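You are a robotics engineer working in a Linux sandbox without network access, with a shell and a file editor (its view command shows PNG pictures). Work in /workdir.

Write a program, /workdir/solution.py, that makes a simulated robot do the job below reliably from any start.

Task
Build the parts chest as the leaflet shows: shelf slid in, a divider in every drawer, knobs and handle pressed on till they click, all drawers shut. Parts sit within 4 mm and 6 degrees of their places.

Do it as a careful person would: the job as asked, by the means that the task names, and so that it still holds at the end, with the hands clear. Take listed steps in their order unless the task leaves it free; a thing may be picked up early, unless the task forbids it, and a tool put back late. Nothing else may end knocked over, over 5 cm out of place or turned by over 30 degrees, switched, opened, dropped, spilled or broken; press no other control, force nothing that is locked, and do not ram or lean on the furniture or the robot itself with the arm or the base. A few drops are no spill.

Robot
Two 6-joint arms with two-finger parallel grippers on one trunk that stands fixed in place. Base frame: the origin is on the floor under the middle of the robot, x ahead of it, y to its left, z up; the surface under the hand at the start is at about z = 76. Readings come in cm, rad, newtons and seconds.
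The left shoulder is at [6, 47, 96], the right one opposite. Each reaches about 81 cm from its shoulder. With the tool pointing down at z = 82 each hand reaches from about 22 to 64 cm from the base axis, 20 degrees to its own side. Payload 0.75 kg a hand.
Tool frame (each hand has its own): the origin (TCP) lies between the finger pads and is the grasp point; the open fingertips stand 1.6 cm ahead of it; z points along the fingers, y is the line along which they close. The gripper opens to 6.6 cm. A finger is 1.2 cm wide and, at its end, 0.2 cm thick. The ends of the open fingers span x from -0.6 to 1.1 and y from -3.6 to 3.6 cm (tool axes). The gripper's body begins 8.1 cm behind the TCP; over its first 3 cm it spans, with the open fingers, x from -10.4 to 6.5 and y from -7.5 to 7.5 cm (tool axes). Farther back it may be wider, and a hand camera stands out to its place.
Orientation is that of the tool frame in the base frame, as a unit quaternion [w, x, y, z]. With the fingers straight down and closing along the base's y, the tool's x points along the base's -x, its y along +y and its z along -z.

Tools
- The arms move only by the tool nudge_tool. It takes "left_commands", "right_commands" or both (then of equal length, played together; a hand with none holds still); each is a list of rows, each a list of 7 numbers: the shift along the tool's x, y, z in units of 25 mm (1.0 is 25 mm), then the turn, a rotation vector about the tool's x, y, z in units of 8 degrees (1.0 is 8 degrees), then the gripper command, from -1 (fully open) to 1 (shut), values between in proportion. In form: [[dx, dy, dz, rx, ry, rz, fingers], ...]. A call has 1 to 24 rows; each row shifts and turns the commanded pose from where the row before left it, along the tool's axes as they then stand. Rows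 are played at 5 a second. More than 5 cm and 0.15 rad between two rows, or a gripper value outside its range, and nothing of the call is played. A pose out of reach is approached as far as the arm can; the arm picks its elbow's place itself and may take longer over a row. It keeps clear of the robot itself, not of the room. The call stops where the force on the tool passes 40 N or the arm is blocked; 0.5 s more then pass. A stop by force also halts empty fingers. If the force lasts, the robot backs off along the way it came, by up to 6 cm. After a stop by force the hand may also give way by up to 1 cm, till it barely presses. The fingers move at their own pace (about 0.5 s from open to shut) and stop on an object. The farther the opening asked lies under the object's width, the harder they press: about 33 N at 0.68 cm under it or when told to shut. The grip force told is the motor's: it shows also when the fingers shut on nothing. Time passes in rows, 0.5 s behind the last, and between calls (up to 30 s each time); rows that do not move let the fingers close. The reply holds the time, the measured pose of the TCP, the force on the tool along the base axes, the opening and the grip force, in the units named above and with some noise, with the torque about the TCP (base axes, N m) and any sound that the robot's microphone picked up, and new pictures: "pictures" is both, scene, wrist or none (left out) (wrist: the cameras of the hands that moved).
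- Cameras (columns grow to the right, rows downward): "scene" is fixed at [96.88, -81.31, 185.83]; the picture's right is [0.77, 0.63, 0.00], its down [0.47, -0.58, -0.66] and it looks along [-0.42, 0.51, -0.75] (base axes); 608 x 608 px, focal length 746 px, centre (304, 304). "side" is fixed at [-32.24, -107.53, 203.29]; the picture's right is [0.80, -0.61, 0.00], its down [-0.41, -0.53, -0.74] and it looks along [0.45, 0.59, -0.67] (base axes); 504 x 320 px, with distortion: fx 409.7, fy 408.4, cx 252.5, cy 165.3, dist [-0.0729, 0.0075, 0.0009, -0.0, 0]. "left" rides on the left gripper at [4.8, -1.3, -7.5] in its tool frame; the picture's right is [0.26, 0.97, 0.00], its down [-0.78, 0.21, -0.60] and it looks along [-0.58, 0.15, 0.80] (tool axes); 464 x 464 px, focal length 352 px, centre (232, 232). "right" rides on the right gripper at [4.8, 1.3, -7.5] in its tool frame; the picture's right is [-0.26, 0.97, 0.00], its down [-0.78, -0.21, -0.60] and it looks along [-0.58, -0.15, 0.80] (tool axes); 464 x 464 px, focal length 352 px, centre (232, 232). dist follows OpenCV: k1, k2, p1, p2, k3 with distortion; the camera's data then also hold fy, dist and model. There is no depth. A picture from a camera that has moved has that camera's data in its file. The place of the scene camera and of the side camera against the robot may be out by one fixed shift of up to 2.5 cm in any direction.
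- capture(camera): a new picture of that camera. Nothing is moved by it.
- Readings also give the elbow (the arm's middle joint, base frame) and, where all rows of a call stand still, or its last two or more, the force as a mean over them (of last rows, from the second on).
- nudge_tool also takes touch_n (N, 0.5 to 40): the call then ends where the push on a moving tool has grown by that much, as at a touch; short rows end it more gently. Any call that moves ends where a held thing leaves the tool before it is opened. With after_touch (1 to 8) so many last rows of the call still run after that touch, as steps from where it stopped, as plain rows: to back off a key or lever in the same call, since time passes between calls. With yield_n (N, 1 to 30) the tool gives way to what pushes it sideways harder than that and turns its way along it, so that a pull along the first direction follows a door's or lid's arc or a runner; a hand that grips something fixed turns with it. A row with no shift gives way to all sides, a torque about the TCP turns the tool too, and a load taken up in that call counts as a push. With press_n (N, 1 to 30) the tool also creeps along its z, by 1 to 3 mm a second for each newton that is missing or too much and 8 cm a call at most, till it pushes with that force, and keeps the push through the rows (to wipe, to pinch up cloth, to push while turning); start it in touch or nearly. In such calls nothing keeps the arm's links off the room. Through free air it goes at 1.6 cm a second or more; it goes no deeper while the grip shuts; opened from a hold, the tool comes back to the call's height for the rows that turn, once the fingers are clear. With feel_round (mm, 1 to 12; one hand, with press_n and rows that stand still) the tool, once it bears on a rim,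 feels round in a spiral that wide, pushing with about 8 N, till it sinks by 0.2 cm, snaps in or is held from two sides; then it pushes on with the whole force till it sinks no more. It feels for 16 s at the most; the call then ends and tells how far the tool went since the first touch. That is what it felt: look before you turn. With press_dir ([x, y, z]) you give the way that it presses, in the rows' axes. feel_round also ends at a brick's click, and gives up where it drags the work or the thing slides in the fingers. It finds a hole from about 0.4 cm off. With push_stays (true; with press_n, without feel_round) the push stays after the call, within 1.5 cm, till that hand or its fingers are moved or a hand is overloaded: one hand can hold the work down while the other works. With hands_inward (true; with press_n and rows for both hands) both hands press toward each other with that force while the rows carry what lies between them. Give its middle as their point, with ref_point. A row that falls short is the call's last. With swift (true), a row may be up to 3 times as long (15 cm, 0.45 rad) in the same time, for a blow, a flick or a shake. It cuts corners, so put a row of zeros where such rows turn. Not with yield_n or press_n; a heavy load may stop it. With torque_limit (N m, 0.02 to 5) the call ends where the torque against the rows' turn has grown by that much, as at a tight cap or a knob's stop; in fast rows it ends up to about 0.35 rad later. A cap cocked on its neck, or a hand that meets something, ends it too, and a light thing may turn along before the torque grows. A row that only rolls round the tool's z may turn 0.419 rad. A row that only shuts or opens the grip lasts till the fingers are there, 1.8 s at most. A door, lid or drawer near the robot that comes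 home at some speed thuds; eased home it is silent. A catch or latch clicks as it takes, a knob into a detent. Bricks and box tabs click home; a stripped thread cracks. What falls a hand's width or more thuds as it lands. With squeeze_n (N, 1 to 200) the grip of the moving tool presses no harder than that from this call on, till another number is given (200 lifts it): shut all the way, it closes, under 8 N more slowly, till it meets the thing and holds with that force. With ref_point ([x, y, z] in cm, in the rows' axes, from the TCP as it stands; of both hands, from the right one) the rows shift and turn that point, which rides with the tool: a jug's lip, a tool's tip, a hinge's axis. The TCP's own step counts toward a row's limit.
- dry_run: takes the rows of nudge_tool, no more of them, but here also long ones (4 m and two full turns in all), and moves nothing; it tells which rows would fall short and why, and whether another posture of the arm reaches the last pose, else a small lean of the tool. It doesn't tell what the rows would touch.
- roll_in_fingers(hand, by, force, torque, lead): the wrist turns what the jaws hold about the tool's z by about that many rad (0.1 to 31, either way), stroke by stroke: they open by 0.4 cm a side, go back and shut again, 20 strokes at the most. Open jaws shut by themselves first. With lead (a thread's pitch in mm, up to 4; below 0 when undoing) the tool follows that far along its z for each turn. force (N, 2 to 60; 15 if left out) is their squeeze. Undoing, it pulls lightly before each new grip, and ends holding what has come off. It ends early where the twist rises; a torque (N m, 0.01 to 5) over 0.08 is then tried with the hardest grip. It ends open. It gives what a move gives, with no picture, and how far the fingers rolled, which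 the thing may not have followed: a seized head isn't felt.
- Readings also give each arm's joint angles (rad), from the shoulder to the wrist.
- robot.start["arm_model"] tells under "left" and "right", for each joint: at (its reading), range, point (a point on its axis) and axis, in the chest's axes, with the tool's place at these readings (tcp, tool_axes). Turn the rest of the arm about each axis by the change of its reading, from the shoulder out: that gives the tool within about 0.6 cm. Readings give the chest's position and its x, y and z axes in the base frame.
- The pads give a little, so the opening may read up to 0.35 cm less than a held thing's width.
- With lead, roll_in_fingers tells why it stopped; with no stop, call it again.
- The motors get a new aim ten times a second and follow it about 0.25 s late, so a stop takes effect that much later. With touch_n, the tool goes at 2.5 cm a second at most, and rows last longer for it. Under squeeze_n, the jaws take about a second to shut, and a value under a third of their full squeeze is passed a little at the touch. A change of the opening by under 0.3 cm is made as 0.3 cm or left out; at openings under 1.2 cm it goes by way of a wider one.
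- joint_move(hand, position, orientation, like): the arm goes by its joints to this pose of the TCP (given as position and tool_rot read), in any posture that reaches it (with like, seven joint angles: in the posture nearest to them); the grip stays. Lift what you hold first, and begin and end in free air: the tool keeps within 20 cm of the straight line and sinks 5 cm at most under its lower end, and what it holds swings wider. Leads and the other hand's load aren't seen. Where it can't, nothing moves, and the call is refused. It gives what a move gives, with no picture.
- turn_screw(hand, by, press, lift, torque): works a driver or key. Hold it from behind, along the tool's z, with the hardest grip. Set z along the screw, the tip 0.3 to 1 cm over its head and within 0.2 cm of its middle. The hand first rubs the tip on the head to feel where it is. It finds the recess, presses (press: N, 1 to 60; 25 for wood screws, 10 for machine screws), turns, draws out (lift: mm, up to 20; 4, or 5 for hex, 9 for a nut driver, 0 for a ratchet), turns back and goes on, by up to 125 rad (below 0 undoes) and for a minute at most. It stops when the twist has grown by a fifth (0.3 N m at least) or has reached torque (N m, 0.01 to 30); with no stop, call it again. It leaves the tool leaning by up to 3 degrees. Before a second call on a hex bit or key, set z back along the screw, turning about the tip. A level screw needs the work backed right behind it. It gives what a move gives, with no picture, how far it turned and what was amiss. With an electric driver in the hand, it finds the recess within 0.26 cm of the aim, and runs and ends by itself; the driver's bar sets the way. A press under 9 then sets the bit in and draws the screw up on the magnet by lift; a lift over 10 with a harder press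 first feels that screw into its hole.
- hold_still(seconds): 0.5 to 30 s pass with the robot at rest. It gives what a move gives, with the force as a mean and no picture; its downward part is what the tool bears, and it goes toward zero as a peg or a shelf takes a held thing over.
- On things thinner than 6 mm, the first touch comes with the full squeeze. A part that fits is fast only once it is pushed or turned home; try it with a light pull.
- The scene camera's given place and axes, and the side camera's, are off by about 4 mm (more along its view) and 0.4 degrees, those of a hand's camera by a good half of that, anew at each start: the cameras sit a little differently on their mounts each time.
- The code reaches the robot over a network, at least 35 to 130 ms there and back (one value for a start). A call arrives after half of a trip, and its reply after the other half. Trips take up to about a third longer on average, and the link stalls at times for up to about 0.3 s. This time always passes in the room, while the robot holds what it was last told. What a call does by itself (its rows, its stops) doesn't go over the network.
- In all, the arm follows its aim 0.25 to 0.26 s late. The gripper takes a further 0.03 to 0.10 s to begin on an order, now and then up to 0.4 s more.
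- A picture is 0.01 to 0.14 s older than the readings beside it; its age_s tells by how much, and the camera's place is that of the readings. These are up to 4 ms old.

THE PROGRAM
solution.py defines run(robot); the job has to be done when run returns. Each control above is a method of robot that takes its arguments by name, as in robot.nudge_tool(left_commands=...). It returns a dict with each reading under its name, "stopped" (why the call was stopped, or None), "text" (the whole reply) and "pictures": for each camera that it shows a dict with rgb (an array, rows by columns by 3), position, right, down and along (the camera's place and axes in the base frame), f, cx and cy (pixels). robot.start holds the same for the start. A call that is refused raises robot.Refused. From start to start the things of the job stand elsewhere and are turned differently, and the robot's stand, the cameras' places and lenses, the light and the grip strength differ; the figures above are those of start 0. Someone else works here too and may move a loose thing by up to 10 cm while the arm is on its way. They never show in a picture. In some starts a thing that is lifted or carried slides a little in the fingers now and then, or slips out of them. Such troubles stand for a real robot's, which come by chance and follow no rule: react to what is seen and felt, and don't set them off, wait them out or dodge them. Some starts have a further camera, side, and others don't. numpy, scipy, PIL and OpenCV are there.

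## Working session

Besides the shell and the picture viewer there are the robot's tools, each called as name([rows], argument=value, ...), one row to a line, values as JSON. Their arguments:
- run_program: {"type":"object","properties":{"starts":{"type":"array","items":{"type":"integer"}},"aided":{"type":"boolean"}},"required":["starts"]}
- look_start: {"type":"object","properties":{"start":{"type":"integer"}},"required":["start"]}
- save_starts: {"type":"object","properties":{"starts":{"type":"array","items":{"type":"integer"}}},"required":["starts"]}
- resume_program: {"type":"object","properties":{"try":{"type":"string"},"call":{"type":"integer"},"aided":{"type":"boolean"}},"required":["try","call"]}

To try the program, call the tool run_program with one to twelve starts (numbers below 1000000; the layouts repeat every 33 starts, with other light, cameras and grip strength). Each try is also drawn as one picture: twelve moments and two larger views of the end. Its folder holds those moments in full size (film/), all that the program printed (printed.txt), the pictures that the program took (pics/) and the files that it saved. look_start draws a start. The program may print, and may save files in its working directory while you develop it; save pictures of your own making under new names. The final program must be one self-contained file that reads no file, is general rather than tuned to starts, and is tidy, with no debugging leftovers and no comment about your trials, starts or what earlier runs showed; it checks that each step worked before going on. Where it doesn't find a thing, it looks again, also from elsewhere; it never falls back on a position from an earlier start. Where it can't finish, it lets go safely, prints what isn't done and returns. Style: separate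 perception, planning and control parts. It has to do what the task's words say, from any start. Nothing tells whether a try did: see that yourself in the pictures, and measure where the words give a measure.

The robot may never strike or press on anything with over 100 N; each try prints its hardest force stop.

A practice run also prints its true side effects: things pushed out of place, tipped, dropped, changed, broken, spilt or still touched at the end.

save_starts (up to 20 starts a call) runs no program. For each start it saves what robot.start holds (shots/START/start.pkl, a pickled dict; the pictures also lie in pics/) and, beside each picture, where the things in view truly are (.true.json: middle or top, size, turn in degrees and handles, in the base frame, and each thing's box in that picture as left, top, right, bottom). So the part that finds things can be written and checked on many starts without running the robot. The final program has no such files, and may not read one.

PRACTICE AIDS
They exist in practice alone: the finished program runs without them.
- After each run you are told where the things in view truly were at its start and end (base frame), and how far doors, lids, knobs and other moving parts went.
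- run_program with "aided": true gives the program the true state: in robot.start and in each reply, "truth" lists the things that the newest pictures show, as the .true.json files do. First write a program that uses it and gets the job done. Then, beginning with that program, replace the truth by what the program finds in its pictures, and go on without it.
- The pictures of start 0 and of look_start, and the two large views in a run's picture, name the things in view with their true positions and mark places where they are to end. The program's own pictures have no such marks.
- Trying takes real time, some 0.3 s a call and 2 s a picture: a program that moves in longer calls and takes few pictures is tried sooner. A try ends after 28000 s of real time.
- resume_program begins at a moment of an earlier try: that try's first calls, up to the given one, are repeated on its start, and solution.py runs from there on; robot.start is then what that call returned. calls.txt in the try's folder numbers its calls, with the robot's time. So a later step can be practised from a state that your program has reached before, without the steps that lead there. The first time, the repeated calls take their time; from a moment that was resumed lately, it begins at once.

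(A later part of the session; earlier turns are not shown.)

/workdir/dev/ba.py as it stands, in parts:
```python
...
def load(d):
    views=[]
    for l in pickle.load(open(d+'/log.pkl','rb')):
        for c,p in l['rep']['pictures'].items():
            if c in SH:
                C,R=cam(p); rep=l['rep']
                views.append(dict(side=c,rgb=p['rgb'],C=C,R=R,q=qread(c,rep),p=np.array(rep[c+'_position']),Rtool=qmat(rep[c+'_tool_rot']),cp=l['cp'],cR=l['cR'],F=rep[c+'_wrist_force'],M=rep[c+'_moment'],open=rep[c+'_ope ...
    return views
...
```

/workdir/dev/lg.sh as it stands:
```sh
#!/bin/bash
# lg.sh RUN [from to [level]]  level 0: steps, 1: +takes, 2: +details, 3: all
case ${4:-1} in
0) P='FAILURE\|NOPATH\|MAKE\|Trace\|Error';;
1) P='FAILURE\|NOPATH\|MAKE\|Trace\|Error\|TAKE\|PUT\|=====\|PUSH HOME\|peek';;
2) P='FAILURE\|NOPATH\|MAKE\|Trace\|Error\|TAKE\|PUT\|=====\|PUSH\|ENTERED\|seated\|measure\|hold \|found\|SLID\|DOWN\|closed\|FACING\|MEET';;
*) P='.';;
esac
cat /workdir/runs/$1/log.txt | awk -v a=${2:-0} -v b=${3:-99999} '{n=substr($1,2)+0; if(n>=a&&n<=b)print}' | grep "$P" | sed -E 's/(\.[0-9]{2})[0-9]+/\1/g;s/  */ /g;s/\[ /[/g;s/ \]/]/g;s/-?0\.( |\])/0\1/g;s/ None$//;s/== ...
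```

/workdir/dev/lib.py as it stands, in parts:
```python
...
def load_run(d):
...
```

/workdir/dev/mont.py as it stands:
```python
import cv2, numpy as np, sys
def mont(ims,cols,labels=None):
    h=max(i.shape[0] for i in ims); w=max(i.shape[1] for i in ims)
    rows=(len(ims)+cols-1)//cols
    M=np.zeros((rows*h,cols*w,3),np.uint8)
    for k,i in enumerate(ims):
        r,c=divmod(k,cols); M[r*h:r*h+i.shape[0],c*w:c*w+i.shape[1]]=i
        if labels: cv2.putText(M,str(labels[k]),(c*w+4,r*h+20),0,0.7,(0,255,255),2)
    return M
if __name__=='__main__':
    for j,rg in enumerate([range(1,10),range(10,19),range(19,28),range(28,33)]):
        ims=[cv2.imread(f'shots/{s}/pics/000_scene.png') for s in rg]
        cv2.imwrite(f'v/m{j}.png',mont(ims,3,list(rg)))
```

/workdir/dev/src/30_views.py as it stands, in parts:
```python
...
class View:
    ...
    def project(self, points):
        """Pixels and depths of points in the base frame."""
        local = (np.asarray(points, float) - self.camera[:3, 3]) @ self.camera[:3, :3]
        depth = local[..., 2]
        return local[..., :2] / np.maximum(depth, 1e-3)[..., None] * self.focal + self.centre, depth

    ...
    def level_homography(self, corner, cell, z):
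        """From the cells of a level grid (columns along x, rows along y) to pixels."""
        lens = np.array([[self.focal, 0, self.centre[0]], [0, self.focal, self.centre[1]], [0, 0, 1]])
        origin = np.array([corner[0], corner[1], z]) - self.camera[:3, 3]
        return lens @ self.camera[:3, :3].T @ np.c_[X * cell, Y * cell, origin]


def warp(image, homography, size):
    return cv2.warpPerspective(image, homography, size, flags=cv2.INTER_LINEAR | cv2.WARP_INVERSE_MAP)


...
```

View /workdir/v/a.png

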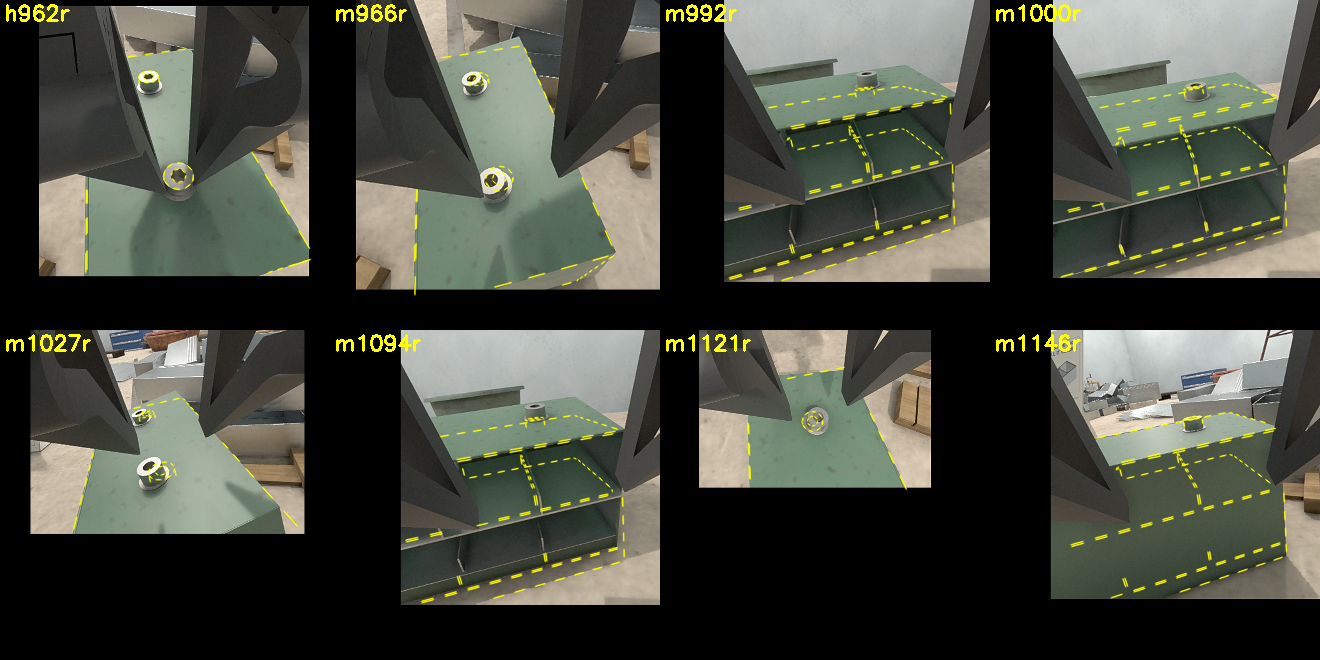

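```bash
cd /workdir/dev; for s in 30 2 9 4 15 17 14; do echo == $s; grep -E "(found|confirm) rest" ../runs/023_start$s/log.txt | head -4 | cut -c1-120; done; python3 - <<'E'
import json,glob
for n in (30,2,9):
    t=json.load(open(glob.glob(f'/workdir/shots/{n}/pics/*scene*.true.json')[0]))
    T=t['things'] if isinstance(t,dict) else t
    print(n,[(x['name'],x.get('centre'),x.get('yaw'),x.get('size')) for x in T if 'rest' in x['name'] or 'shelf' in x['name']])
E
python3 - <<'E'
import pickle,glob
for d in sorted(glob.glob('/workdir/runs/0*_start*/world.pkl'),key=lambda d:int(d.split('start')[1].split('/')[0])):
    T=pickle.load(open(d,'rb'))[0]
    r=[F for n,F in T if n=='rest']; s=[F for n,F in T if n=='shelf']
    import numpy as np
    print(d.split('/')[3][4:], 'shelf',s[0][:3,3].round(1), round(np.degrees(np.arccos(min(1,s[0][2,2])))), 'rest', r and (np.linalg.inv(s[0])@r[0])[:2,3].round(1))
E
```

```text
== 30
[20] found rest [ 65.   -37.15  76.    65.     0.  ] None
[799] confirm rest [ 0.12  0.37  0.    0.    0.   -0.69] 0.34 150
[799] found rest [ 62.2  -31.55  76.     0.     0.  ] [  3.89   4.9    0.     0.     0.   -65.  ]
[989] confirm rest [0.09 0.15 0.   0.   0.   2.99] 0.18 148
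== 2
[20] found rest [ 63.25 -36.1   76.    -5.     0.  ] None
[1022] confirm rest [ 0.   -0.26  0.    0.    0.   -2.59] 0.21 146
[1022] found rest [ 65.35 -62.7   76.   -15.     0.  ] [  4.41 -26.32   0.     0.     0.   -10.  ]
[1048] confirm rest [ 0.12 -0.21  0.    0.    0.   -1.45] 0.57 99
== 9
[483] found rest [ 60.8  -43.45  76.     5.     0.  ] None
[510] confirm rest [ 0.21 -0.12  0.    0.    0.   -1.85] 0.67 155
[537] confirm rest [ 0.06 -0.06  0.    0.    0.   -0.64] 0.67 156
[563] confirm rest [0.01 0.   0.   0.   0.   0.03] 0.64 154
== 4
[20] found rest [ 66.4  -14.75  76.     5.     0.  ] None
[124] confirm rest [ 0.35 -0.08  0.    0.    0.    0.42] 0.91 137
[132] confirm rest [-0.06  0.03  0.    0.    0.    0.01] 0.88 130
[212] confirm rest [ 0.13 -0.04  0.    0.    0.    0.02] 0.83 139
== 15
[20] found rest [ 64.65 -27.7   76.    -5.     0.  ] None
[639] confirm rest [0.36 0.19 0.   0.   0.   7.28] 0.89 113
[649] confirm rest [ 0.17 -0.01  0.    0.    0.    1.24] 0.83 131
[826] confirm rest [ 0.04  0.    0.    0.    0.   -0.04] 0.85 111
== 17
[20] found rest [ 60.1  -32.25  76.     0.     0.  ] None
[721] confirm rest [-0.23  0.09  0.    0.    0.   -2.08] 0.93 146
[848] confirm rest [ 0.    0.    0.    0.    0.   -0.06] 0.93 146
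[1069] confirm rest [ 0.05  0.    0.    0.    0.   -0.03] 0.95 144
== 14
[20] found rest [ 62.9  -32.95  76.   -30.     0.  ] None
[847] confirm rest [0.3  0.28 0.   0.   0.   3.86] 0.93 154
[855] confirm rest [0.01 0.   0.   0.   0.   0.06] 0.93 154
[894] confirm rest [0.05 0.   0.   0.   0.   0.06] 0.93 154
30 [('ribbed shelf', [65.7, -28.7, 78.3], 128.0, [16.4, 8.4, 1.5])]
2 [('ribbed shelf', [69.6, -34.3, 78.0], -153.0, [16.4, 8.4, 1.5])]
9 [('ribbed shelf', [61.4, -43.8, 78.3], -88.0, [16.4, 8.4, 1.5])]
start0 shelf [ 71.7 -25.7  76.9] 10 rest [-7.9 -0.3]
start1 shelf [ 62.4 -43.1  77.6] 2 rest []
start2 shelf [ 69.7 -34.3  77.3] 8 rest [-1.1 -6.4]
start3 shelf [ 63.2 -25.8  77.5] 2 rest []
start4 shelf [ 69.  -23.9  77.1] 8 rest [-2.4  9. ]
start4 shelf [ 69.  -23.9  77.1] 8 rest [-2.3  9. ]
start5 shelf [ 68.8 -32.5  77.1] 7 rest [-4.7 -5.8]
start6 shelf [ 61.9 -48.3  77.1] 8 rest [0.8 9.2]
start7 shelf [ 54.2 -55.8  76.1] 1 rest [17.3 -2.5]
start8 shelf [ 66.9 -23.5  77. ] 7 rest [-2.6 -8.2]
start9 shelf [ 61.7 -43.5  77.5] 2 rest []
start10 shelf [ 64.2 -33.7  77.3] 9 rest [1.5 7. ]
start11 shelf [ 67.2 -37.5  77.6] 1 rest []
start12 shelf [ 63.9 -42.8  77.6] 1 rest [-1.2  5.9]
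start13 shelf [ 71.  -47.9  77. ] 6 rest [-5.8 -5.4]
start14 shelf [ 68.1 -34.4  77.4] 13 rest [-4.5 -2.1]
start15 shelf [ 71.2 -28.8  77.1] 7 rest [-4.7 -4.7]
start16 shelf [ 72.1 -20.6  77.2] 8 rest [-6.5  6.5]
start17 shelf [ 67.5 -31.   76.9] 9 rest [-6.6 -2.9]
start18 shelf [ 68.1 -33.1  77. ] 8 rest [-4.   9.6]
start19 shelf [ 70.3 -25.7  77.2] 6 rest [-7.5  3.4]
start20 shelf [ 62.3 -47.   77.6] 1 rest []
start21 shelf [ 76.1 -28.6  76.8] 7 rest [-8.3 -3. ]
start22 shelf [ 67.2 -55.9  77.3] 8 rest [-6.1  5.7]
start23 shelf [ 66.8 -35.9  77.5] 20 rest [-3.5  1.4]
start24 shelf [ 72.6 -43.6  77.1] 7 rest [-6.5  5.5]
start25 shelf [ 65.3 -36.6  77.6] 1 rest []
start26 shelf [ 63.1 -45.4  77.4] 1 rest []
start27 shelf [ 68.6 -28.8  77.2] 12 rest [-5.7 -0.3]
start28 shelf [ 66.1 -34.2  77.5] 2 rest []
start29 shelf [ 65.7 -47.2  76.9] 7 rest [ 0.  10.6]
start30 shelf [ 65.1 -29.5  77.7] 1 rest [-10.2  -2.8]
start31 shelf [ 59.9 -24.1  77.6] 2 rest []
start32 shelf [ 72.5 -28.8  77. ] 5 rest [-3.7  9.1]
```

```bash
cd /workdir/dev; cat pv.py; python3 pv.py 023_start30 4 330 16 62,-42,77 18 22 4; cp ../v/a.png ../v/b.png; python3 pv.py 023_start30 4 330 16 62,-42,77 968 990 4; python3 -c "
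import cv2,numpy as np
a=cv2.imread('../v/a.png');b=cv2.imread('../v/b.png');w=max(a.shape[1],b.shape[1])
p=lambda i:np.pad(i,((0,0),(0,w-i.shape[1]),(0,0)))
cv2.imwrite('../v/a.png',np.vstack([p(b),p(a)]))"
```

```text
from lib import *
# pv.py run cols size half x,y,z from to : crops of all views that show a point
D,arms,V=load_run('/workdir/runs/'+sys.argv[1]); p=np.array(eval(sys.argv[5]),float); a,b=int(sys.argv[6]),int(sys.argv[7])
W={(v.call,v.arm.side):v for L in V.values() for v in L if a<=v.call<=b}
S=[]
for k,v in sorted(W.items()):
    px,d=v.project(p)
    if d>5 and (px>15).all() and (px<450).all(): S.append(v)
n=int(sys.argv[8]) if len(sys.argv)>8 else 24
S=[S[i] for i in sorted(set(np.linspace(0,len(S)-1,n).round().astype(int)))]
cv2.imwrite('/workdir/v/a.png',mont([crop(v,p,float(sys.argv[4]),int(sys.argv[3])) for v in S],int(sys.argv[2]),[f'{v.call}{v.arm.side[0]}' for v in S]))Traceback (most recent call last):
  File "/workdir/dev/pv.py", line 10, in <module>
    S=[S[i] for i in sorted(set(np.linspace(0,len(S)-1,n).round().astype(int)))]
       ~^^^
IndexError: list index out of range
```

View /workdir/v/a.png

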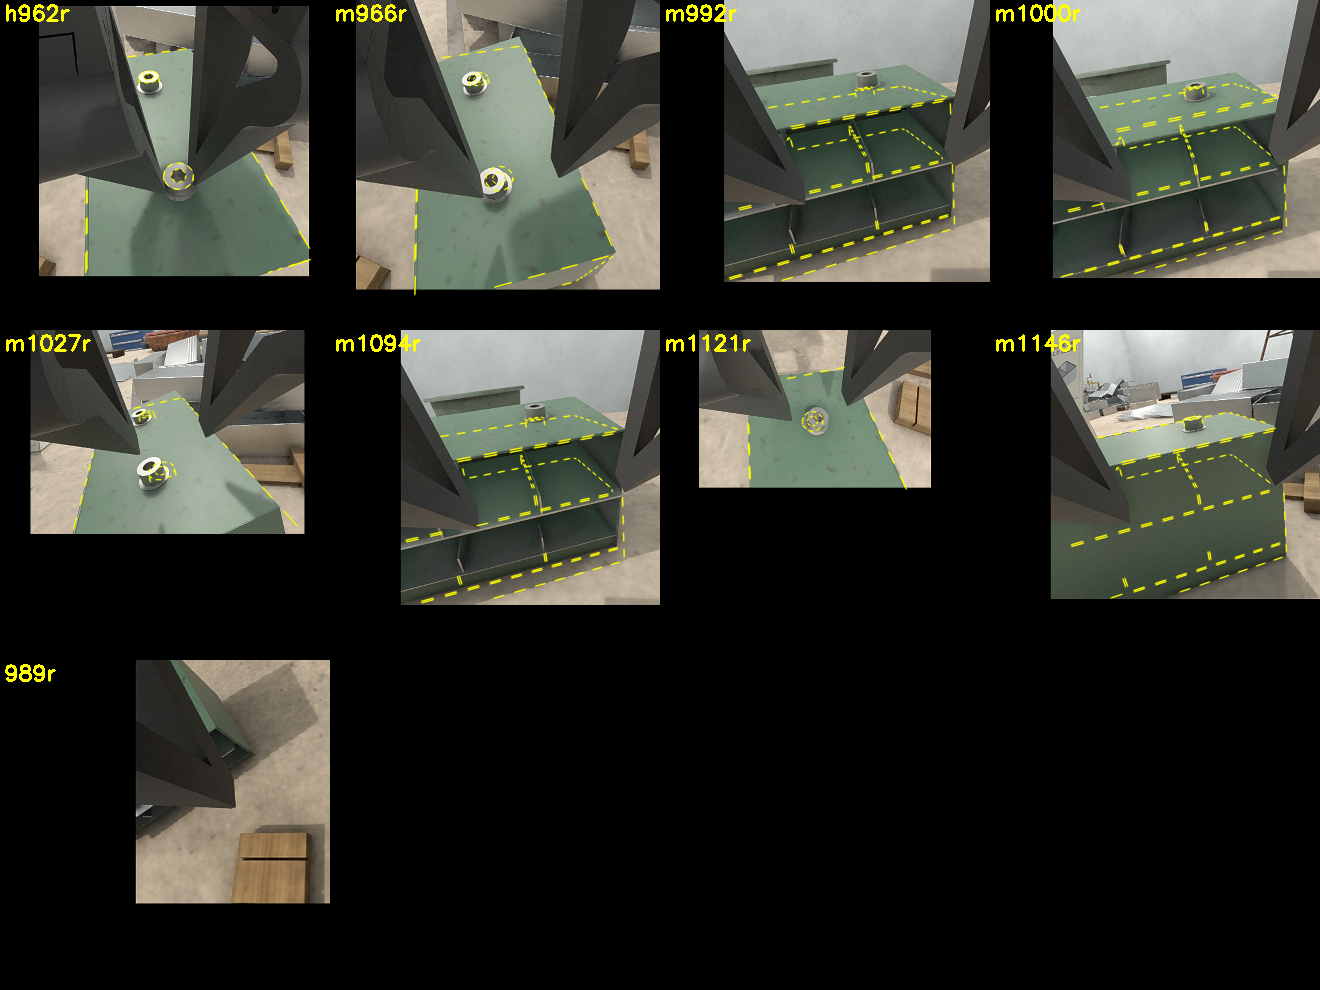

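```bash
cd /workdir/dev; cat > top.py <<'E'
from lib import *
# top.py x0,y0,x1,y1 height RUN@call ... : top mosaic of the tour that ended near a call
x0,y0,x1,y1=eval(sys.argv[1]); h=float(sys.argv[2]); ims=[];lab=[]
for a in sys.argv[3:]:
    r,c=a.split('@'); D,arms,V=load_run('/workdir/runs/'+r)
    cs=sorted({v.call for v in V['tour']},key=lambda k:abs(k-int(c)))[0]; W=[v for v in V['tour'] if v.call==cs]
    cell=max(x1-x0,y1-y0)/420; size=(int((x1-x0)/cell),int((y1-y0)/cell)); tot=np.zeros((size[1],size[0],3)); wt=np.zeros(size[::-1])+1e-12
    P=np.array([x0,y0])+cell*np.stack(np.meshgrid(*map(np.arange,size)),-1)
    for v in W:
        H=v.level_homography((x0,y0),cell,76+h); m=warp(v.clear,H,size)*(v.project(np.dstack([P,np.full(P.shape[:2],76+h)]))[1]>1)
        w=m*(20/np.maximum(np.hypot(np.linalg.norm(P-v.camera[:2,3],axis=2),15),1))**14
        tot+=w[...,None]*warp(v.rgb,H,size); wt+=w
    im=(tot/wt[...,None]).astype(np.uint8)[...,::-1]
    ims.append(np.ascontiguousarray(im.transpose(1,0,2)[::-1,::-1])); lab.append(a[9:])
cv2.imwrite('/workdir/v/a.png',mont(ims,3,lab))
E
python3 top.py 42,-66,86,-16 1 023_start30@15 023_start30@799 023_start30@989 023_start2@15 023_start2@1022 023_start2@1048
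```

```text
(no output)
```

View /workdir/v/a.png

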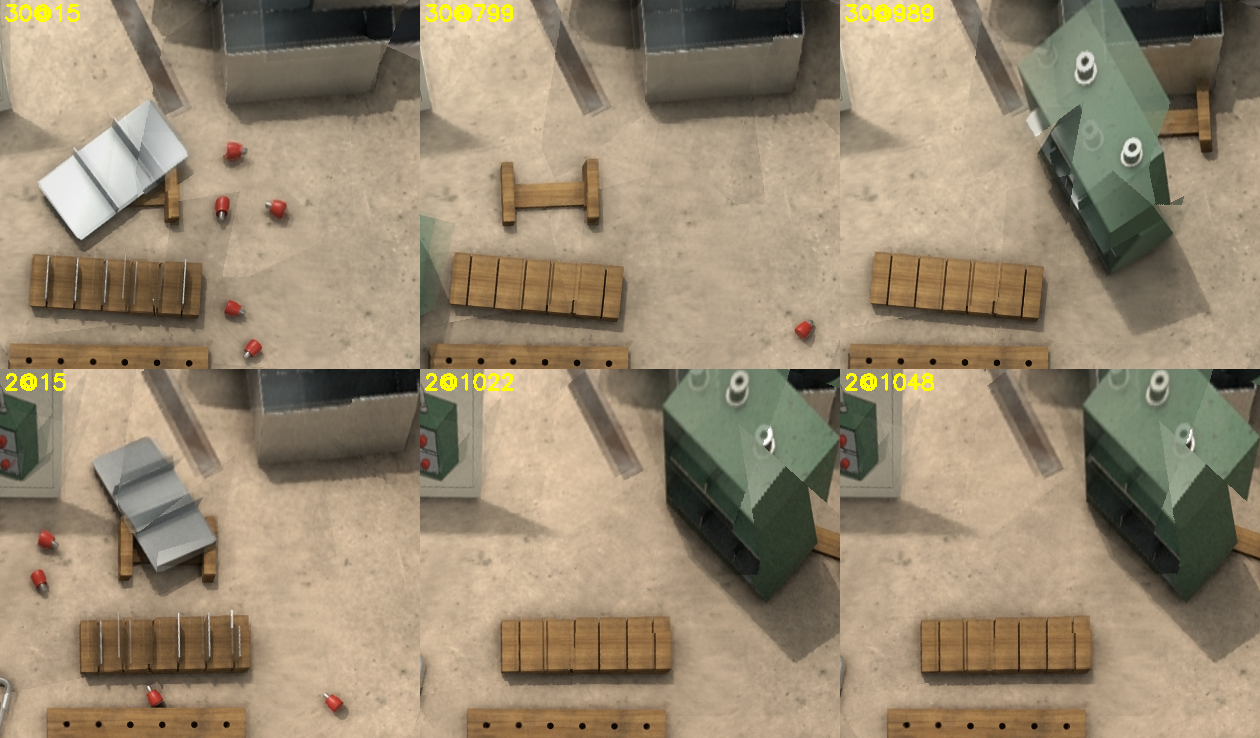

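```bash
cd /workdir/dev; cat t_calls.py; python3 t_calls.py 023_start30 864:875 | cut -c1-200;  python3 t_calls.py 023_start2 819:829 | cut -c1-200; W=150 ./lg.sh 023_start2 814 829 2
```

```text
from lib import *
D=pickle.load(open(sorted(glob.glob('/workdir/runs/'+sys.argv[1]+'*'))[0]+'/dump.pkl','rb'))
for i in eval('np.r_['+sys.argv[2]+']'):
    if i>len(D['calls']): break
    n,kw,r=D['calls'][i-1]
    for s in SIDES:
        if s+'_commands' in kw: print(i,s[0],len(kw[s+'_commands']),r['clock'],r[s+'_position'],r[s+'_opening'],r[s+'_gripper_force'],r[s+'_wrist_force'],r['stopped'] or '',[l[:60] for l in r['text'].splitlines() if 'heard' in l] or '')
864 r 1 1347.2 [52.55, -10.93, 87.89] 3.23 0.0 [-1.6, -3.0, 4.3]  
865 r 1 1348.0 [52.54, -10.93, 87.89] 3.23 0.0 [-0.3, -2.0, 3.6]  
866 r 1 1349.0 [52.46, -10.86, 87.9] 1.34 33.0 [-1.2, -1.2, 5.1]  
867 r 5 1350.5 [51.95, -11.14, 88.32] 1.34 33.1 [6.1, 3.6, -7.0]  
868 r 15 1354.2 [57.64, -36.81, 93.09] 1.34 33.1 [-0.7, -0.2, -2.5]  
869 r 2 1355.1 [57.81, -36.95, 93.12] 1.34 33.0 [0.1, -0.3, -0.6]  
870 r 1 1355.8 [57.85, -37.0, 93.08] 1.34 32.7 [3.0, 1.9, 3.4]  
871 r 5 1357.4 [61.64, -42.97, 89.65] 1.34 32.9 [-9.9, -0.3, -2.1]  
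872 r 2 1358.4 [61.78, -42.93, 88.67] 1.34 33.2 [12.5, -0.3, -5.3]  
873 r 2 1359.3 [61.79, -42.88, 88.58] 1.34 33.4 [10.1, 1.2, -4.2]  
874 r 1 1360.3 [61.88, -42.73, 89.03] 3.26 0.0 [7.6, -0.2, -2.3]  
819 r 1 1313.1 [58.71, -8.42, 89.27] 3.23 0.1 [7.3, 4.5, -1.5]  
820 r 3 1314.4 [58.88, -7.97, 87.68] 3.23 0.0 [-11.4, -6.9, 1.4]  
821 r 1 1315.4 [58.84, -7.93, 87.68] 1.33 29.2 [-12.3, -7.5, 1.2]  
822 r 4 1316.8 [58.48, -8.08, 87.97] 1.29 28.5 [0.7, 0.0, -6.8]  
823 r 20 1321.7 [57.85, -44.61, 92.63] 1.26 29.1 [-8.0, -1.4, -3.1]  
824 r 1 1322.6 [57.89, -44.64, 92.62] 1.26 29.2 [-5.4, 0.0, -0.1]  
825 r 5 1324.2 [61.65, -50.9, 89.32] 1.29 29.0 [-10.2, 0.0, -0.5]  
826 r 3 1325.6 [61.85, -51.01, 88.23] 1.29 28.7 [-12.3, 0.4, -1.3]  
827 r 2 1326.6 [62.0, -50.99, 88.01] 1.26 28.8 [-1.2, -0.6, 0.8]  
828 r 1 1327.7 [62.09, -51.07, 88.07] 3.16 0.2 [-4.3, -0.9, 0.2]  
814 measure drawer [50.19 14.04 76. -150.22 0.13] [0.05 -0.17 0 -0.13 0 -0.22] 0.87 88
814 MAKE ROOM for knob case
814 TAKE case right [0 -4. 10.19] 60 35 0.0 [59.11 -3.34 75.89 2.72 0.07]
816 measure case [59.17 -3.3 75.79 2.6 0.05] [0.07 0.03 -0.1 0.05 -0.11 -0.12] 0.91 84
819 measure case [59.13 -3.3 75.79 2.54 0.09] [-0.05 0 -0.1 0.1 0.02 -0.06] 0.93 77
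821 closed 1.33
822 hold case [0.28 -0.19 0.04 -0.51 -0.74 -2.75] 0.7 53 1
822 PUT case [66.25 -52. 76. -105. 0]
825 hold case [0.64 0.64 0.19 4.12 -2.21 -4.01] 0.77 51 1
829 measure case [66.53 -52.02 75.89 -106.29 0.34] [-0.03 0.09 -0.11 0.17 0.3 -1.12] 0.9 65
829 TAKE knob right [-1.4 0 -0.22] 180 49 0.0 [67.45 -14.46 76.8 -138.57 0]
```

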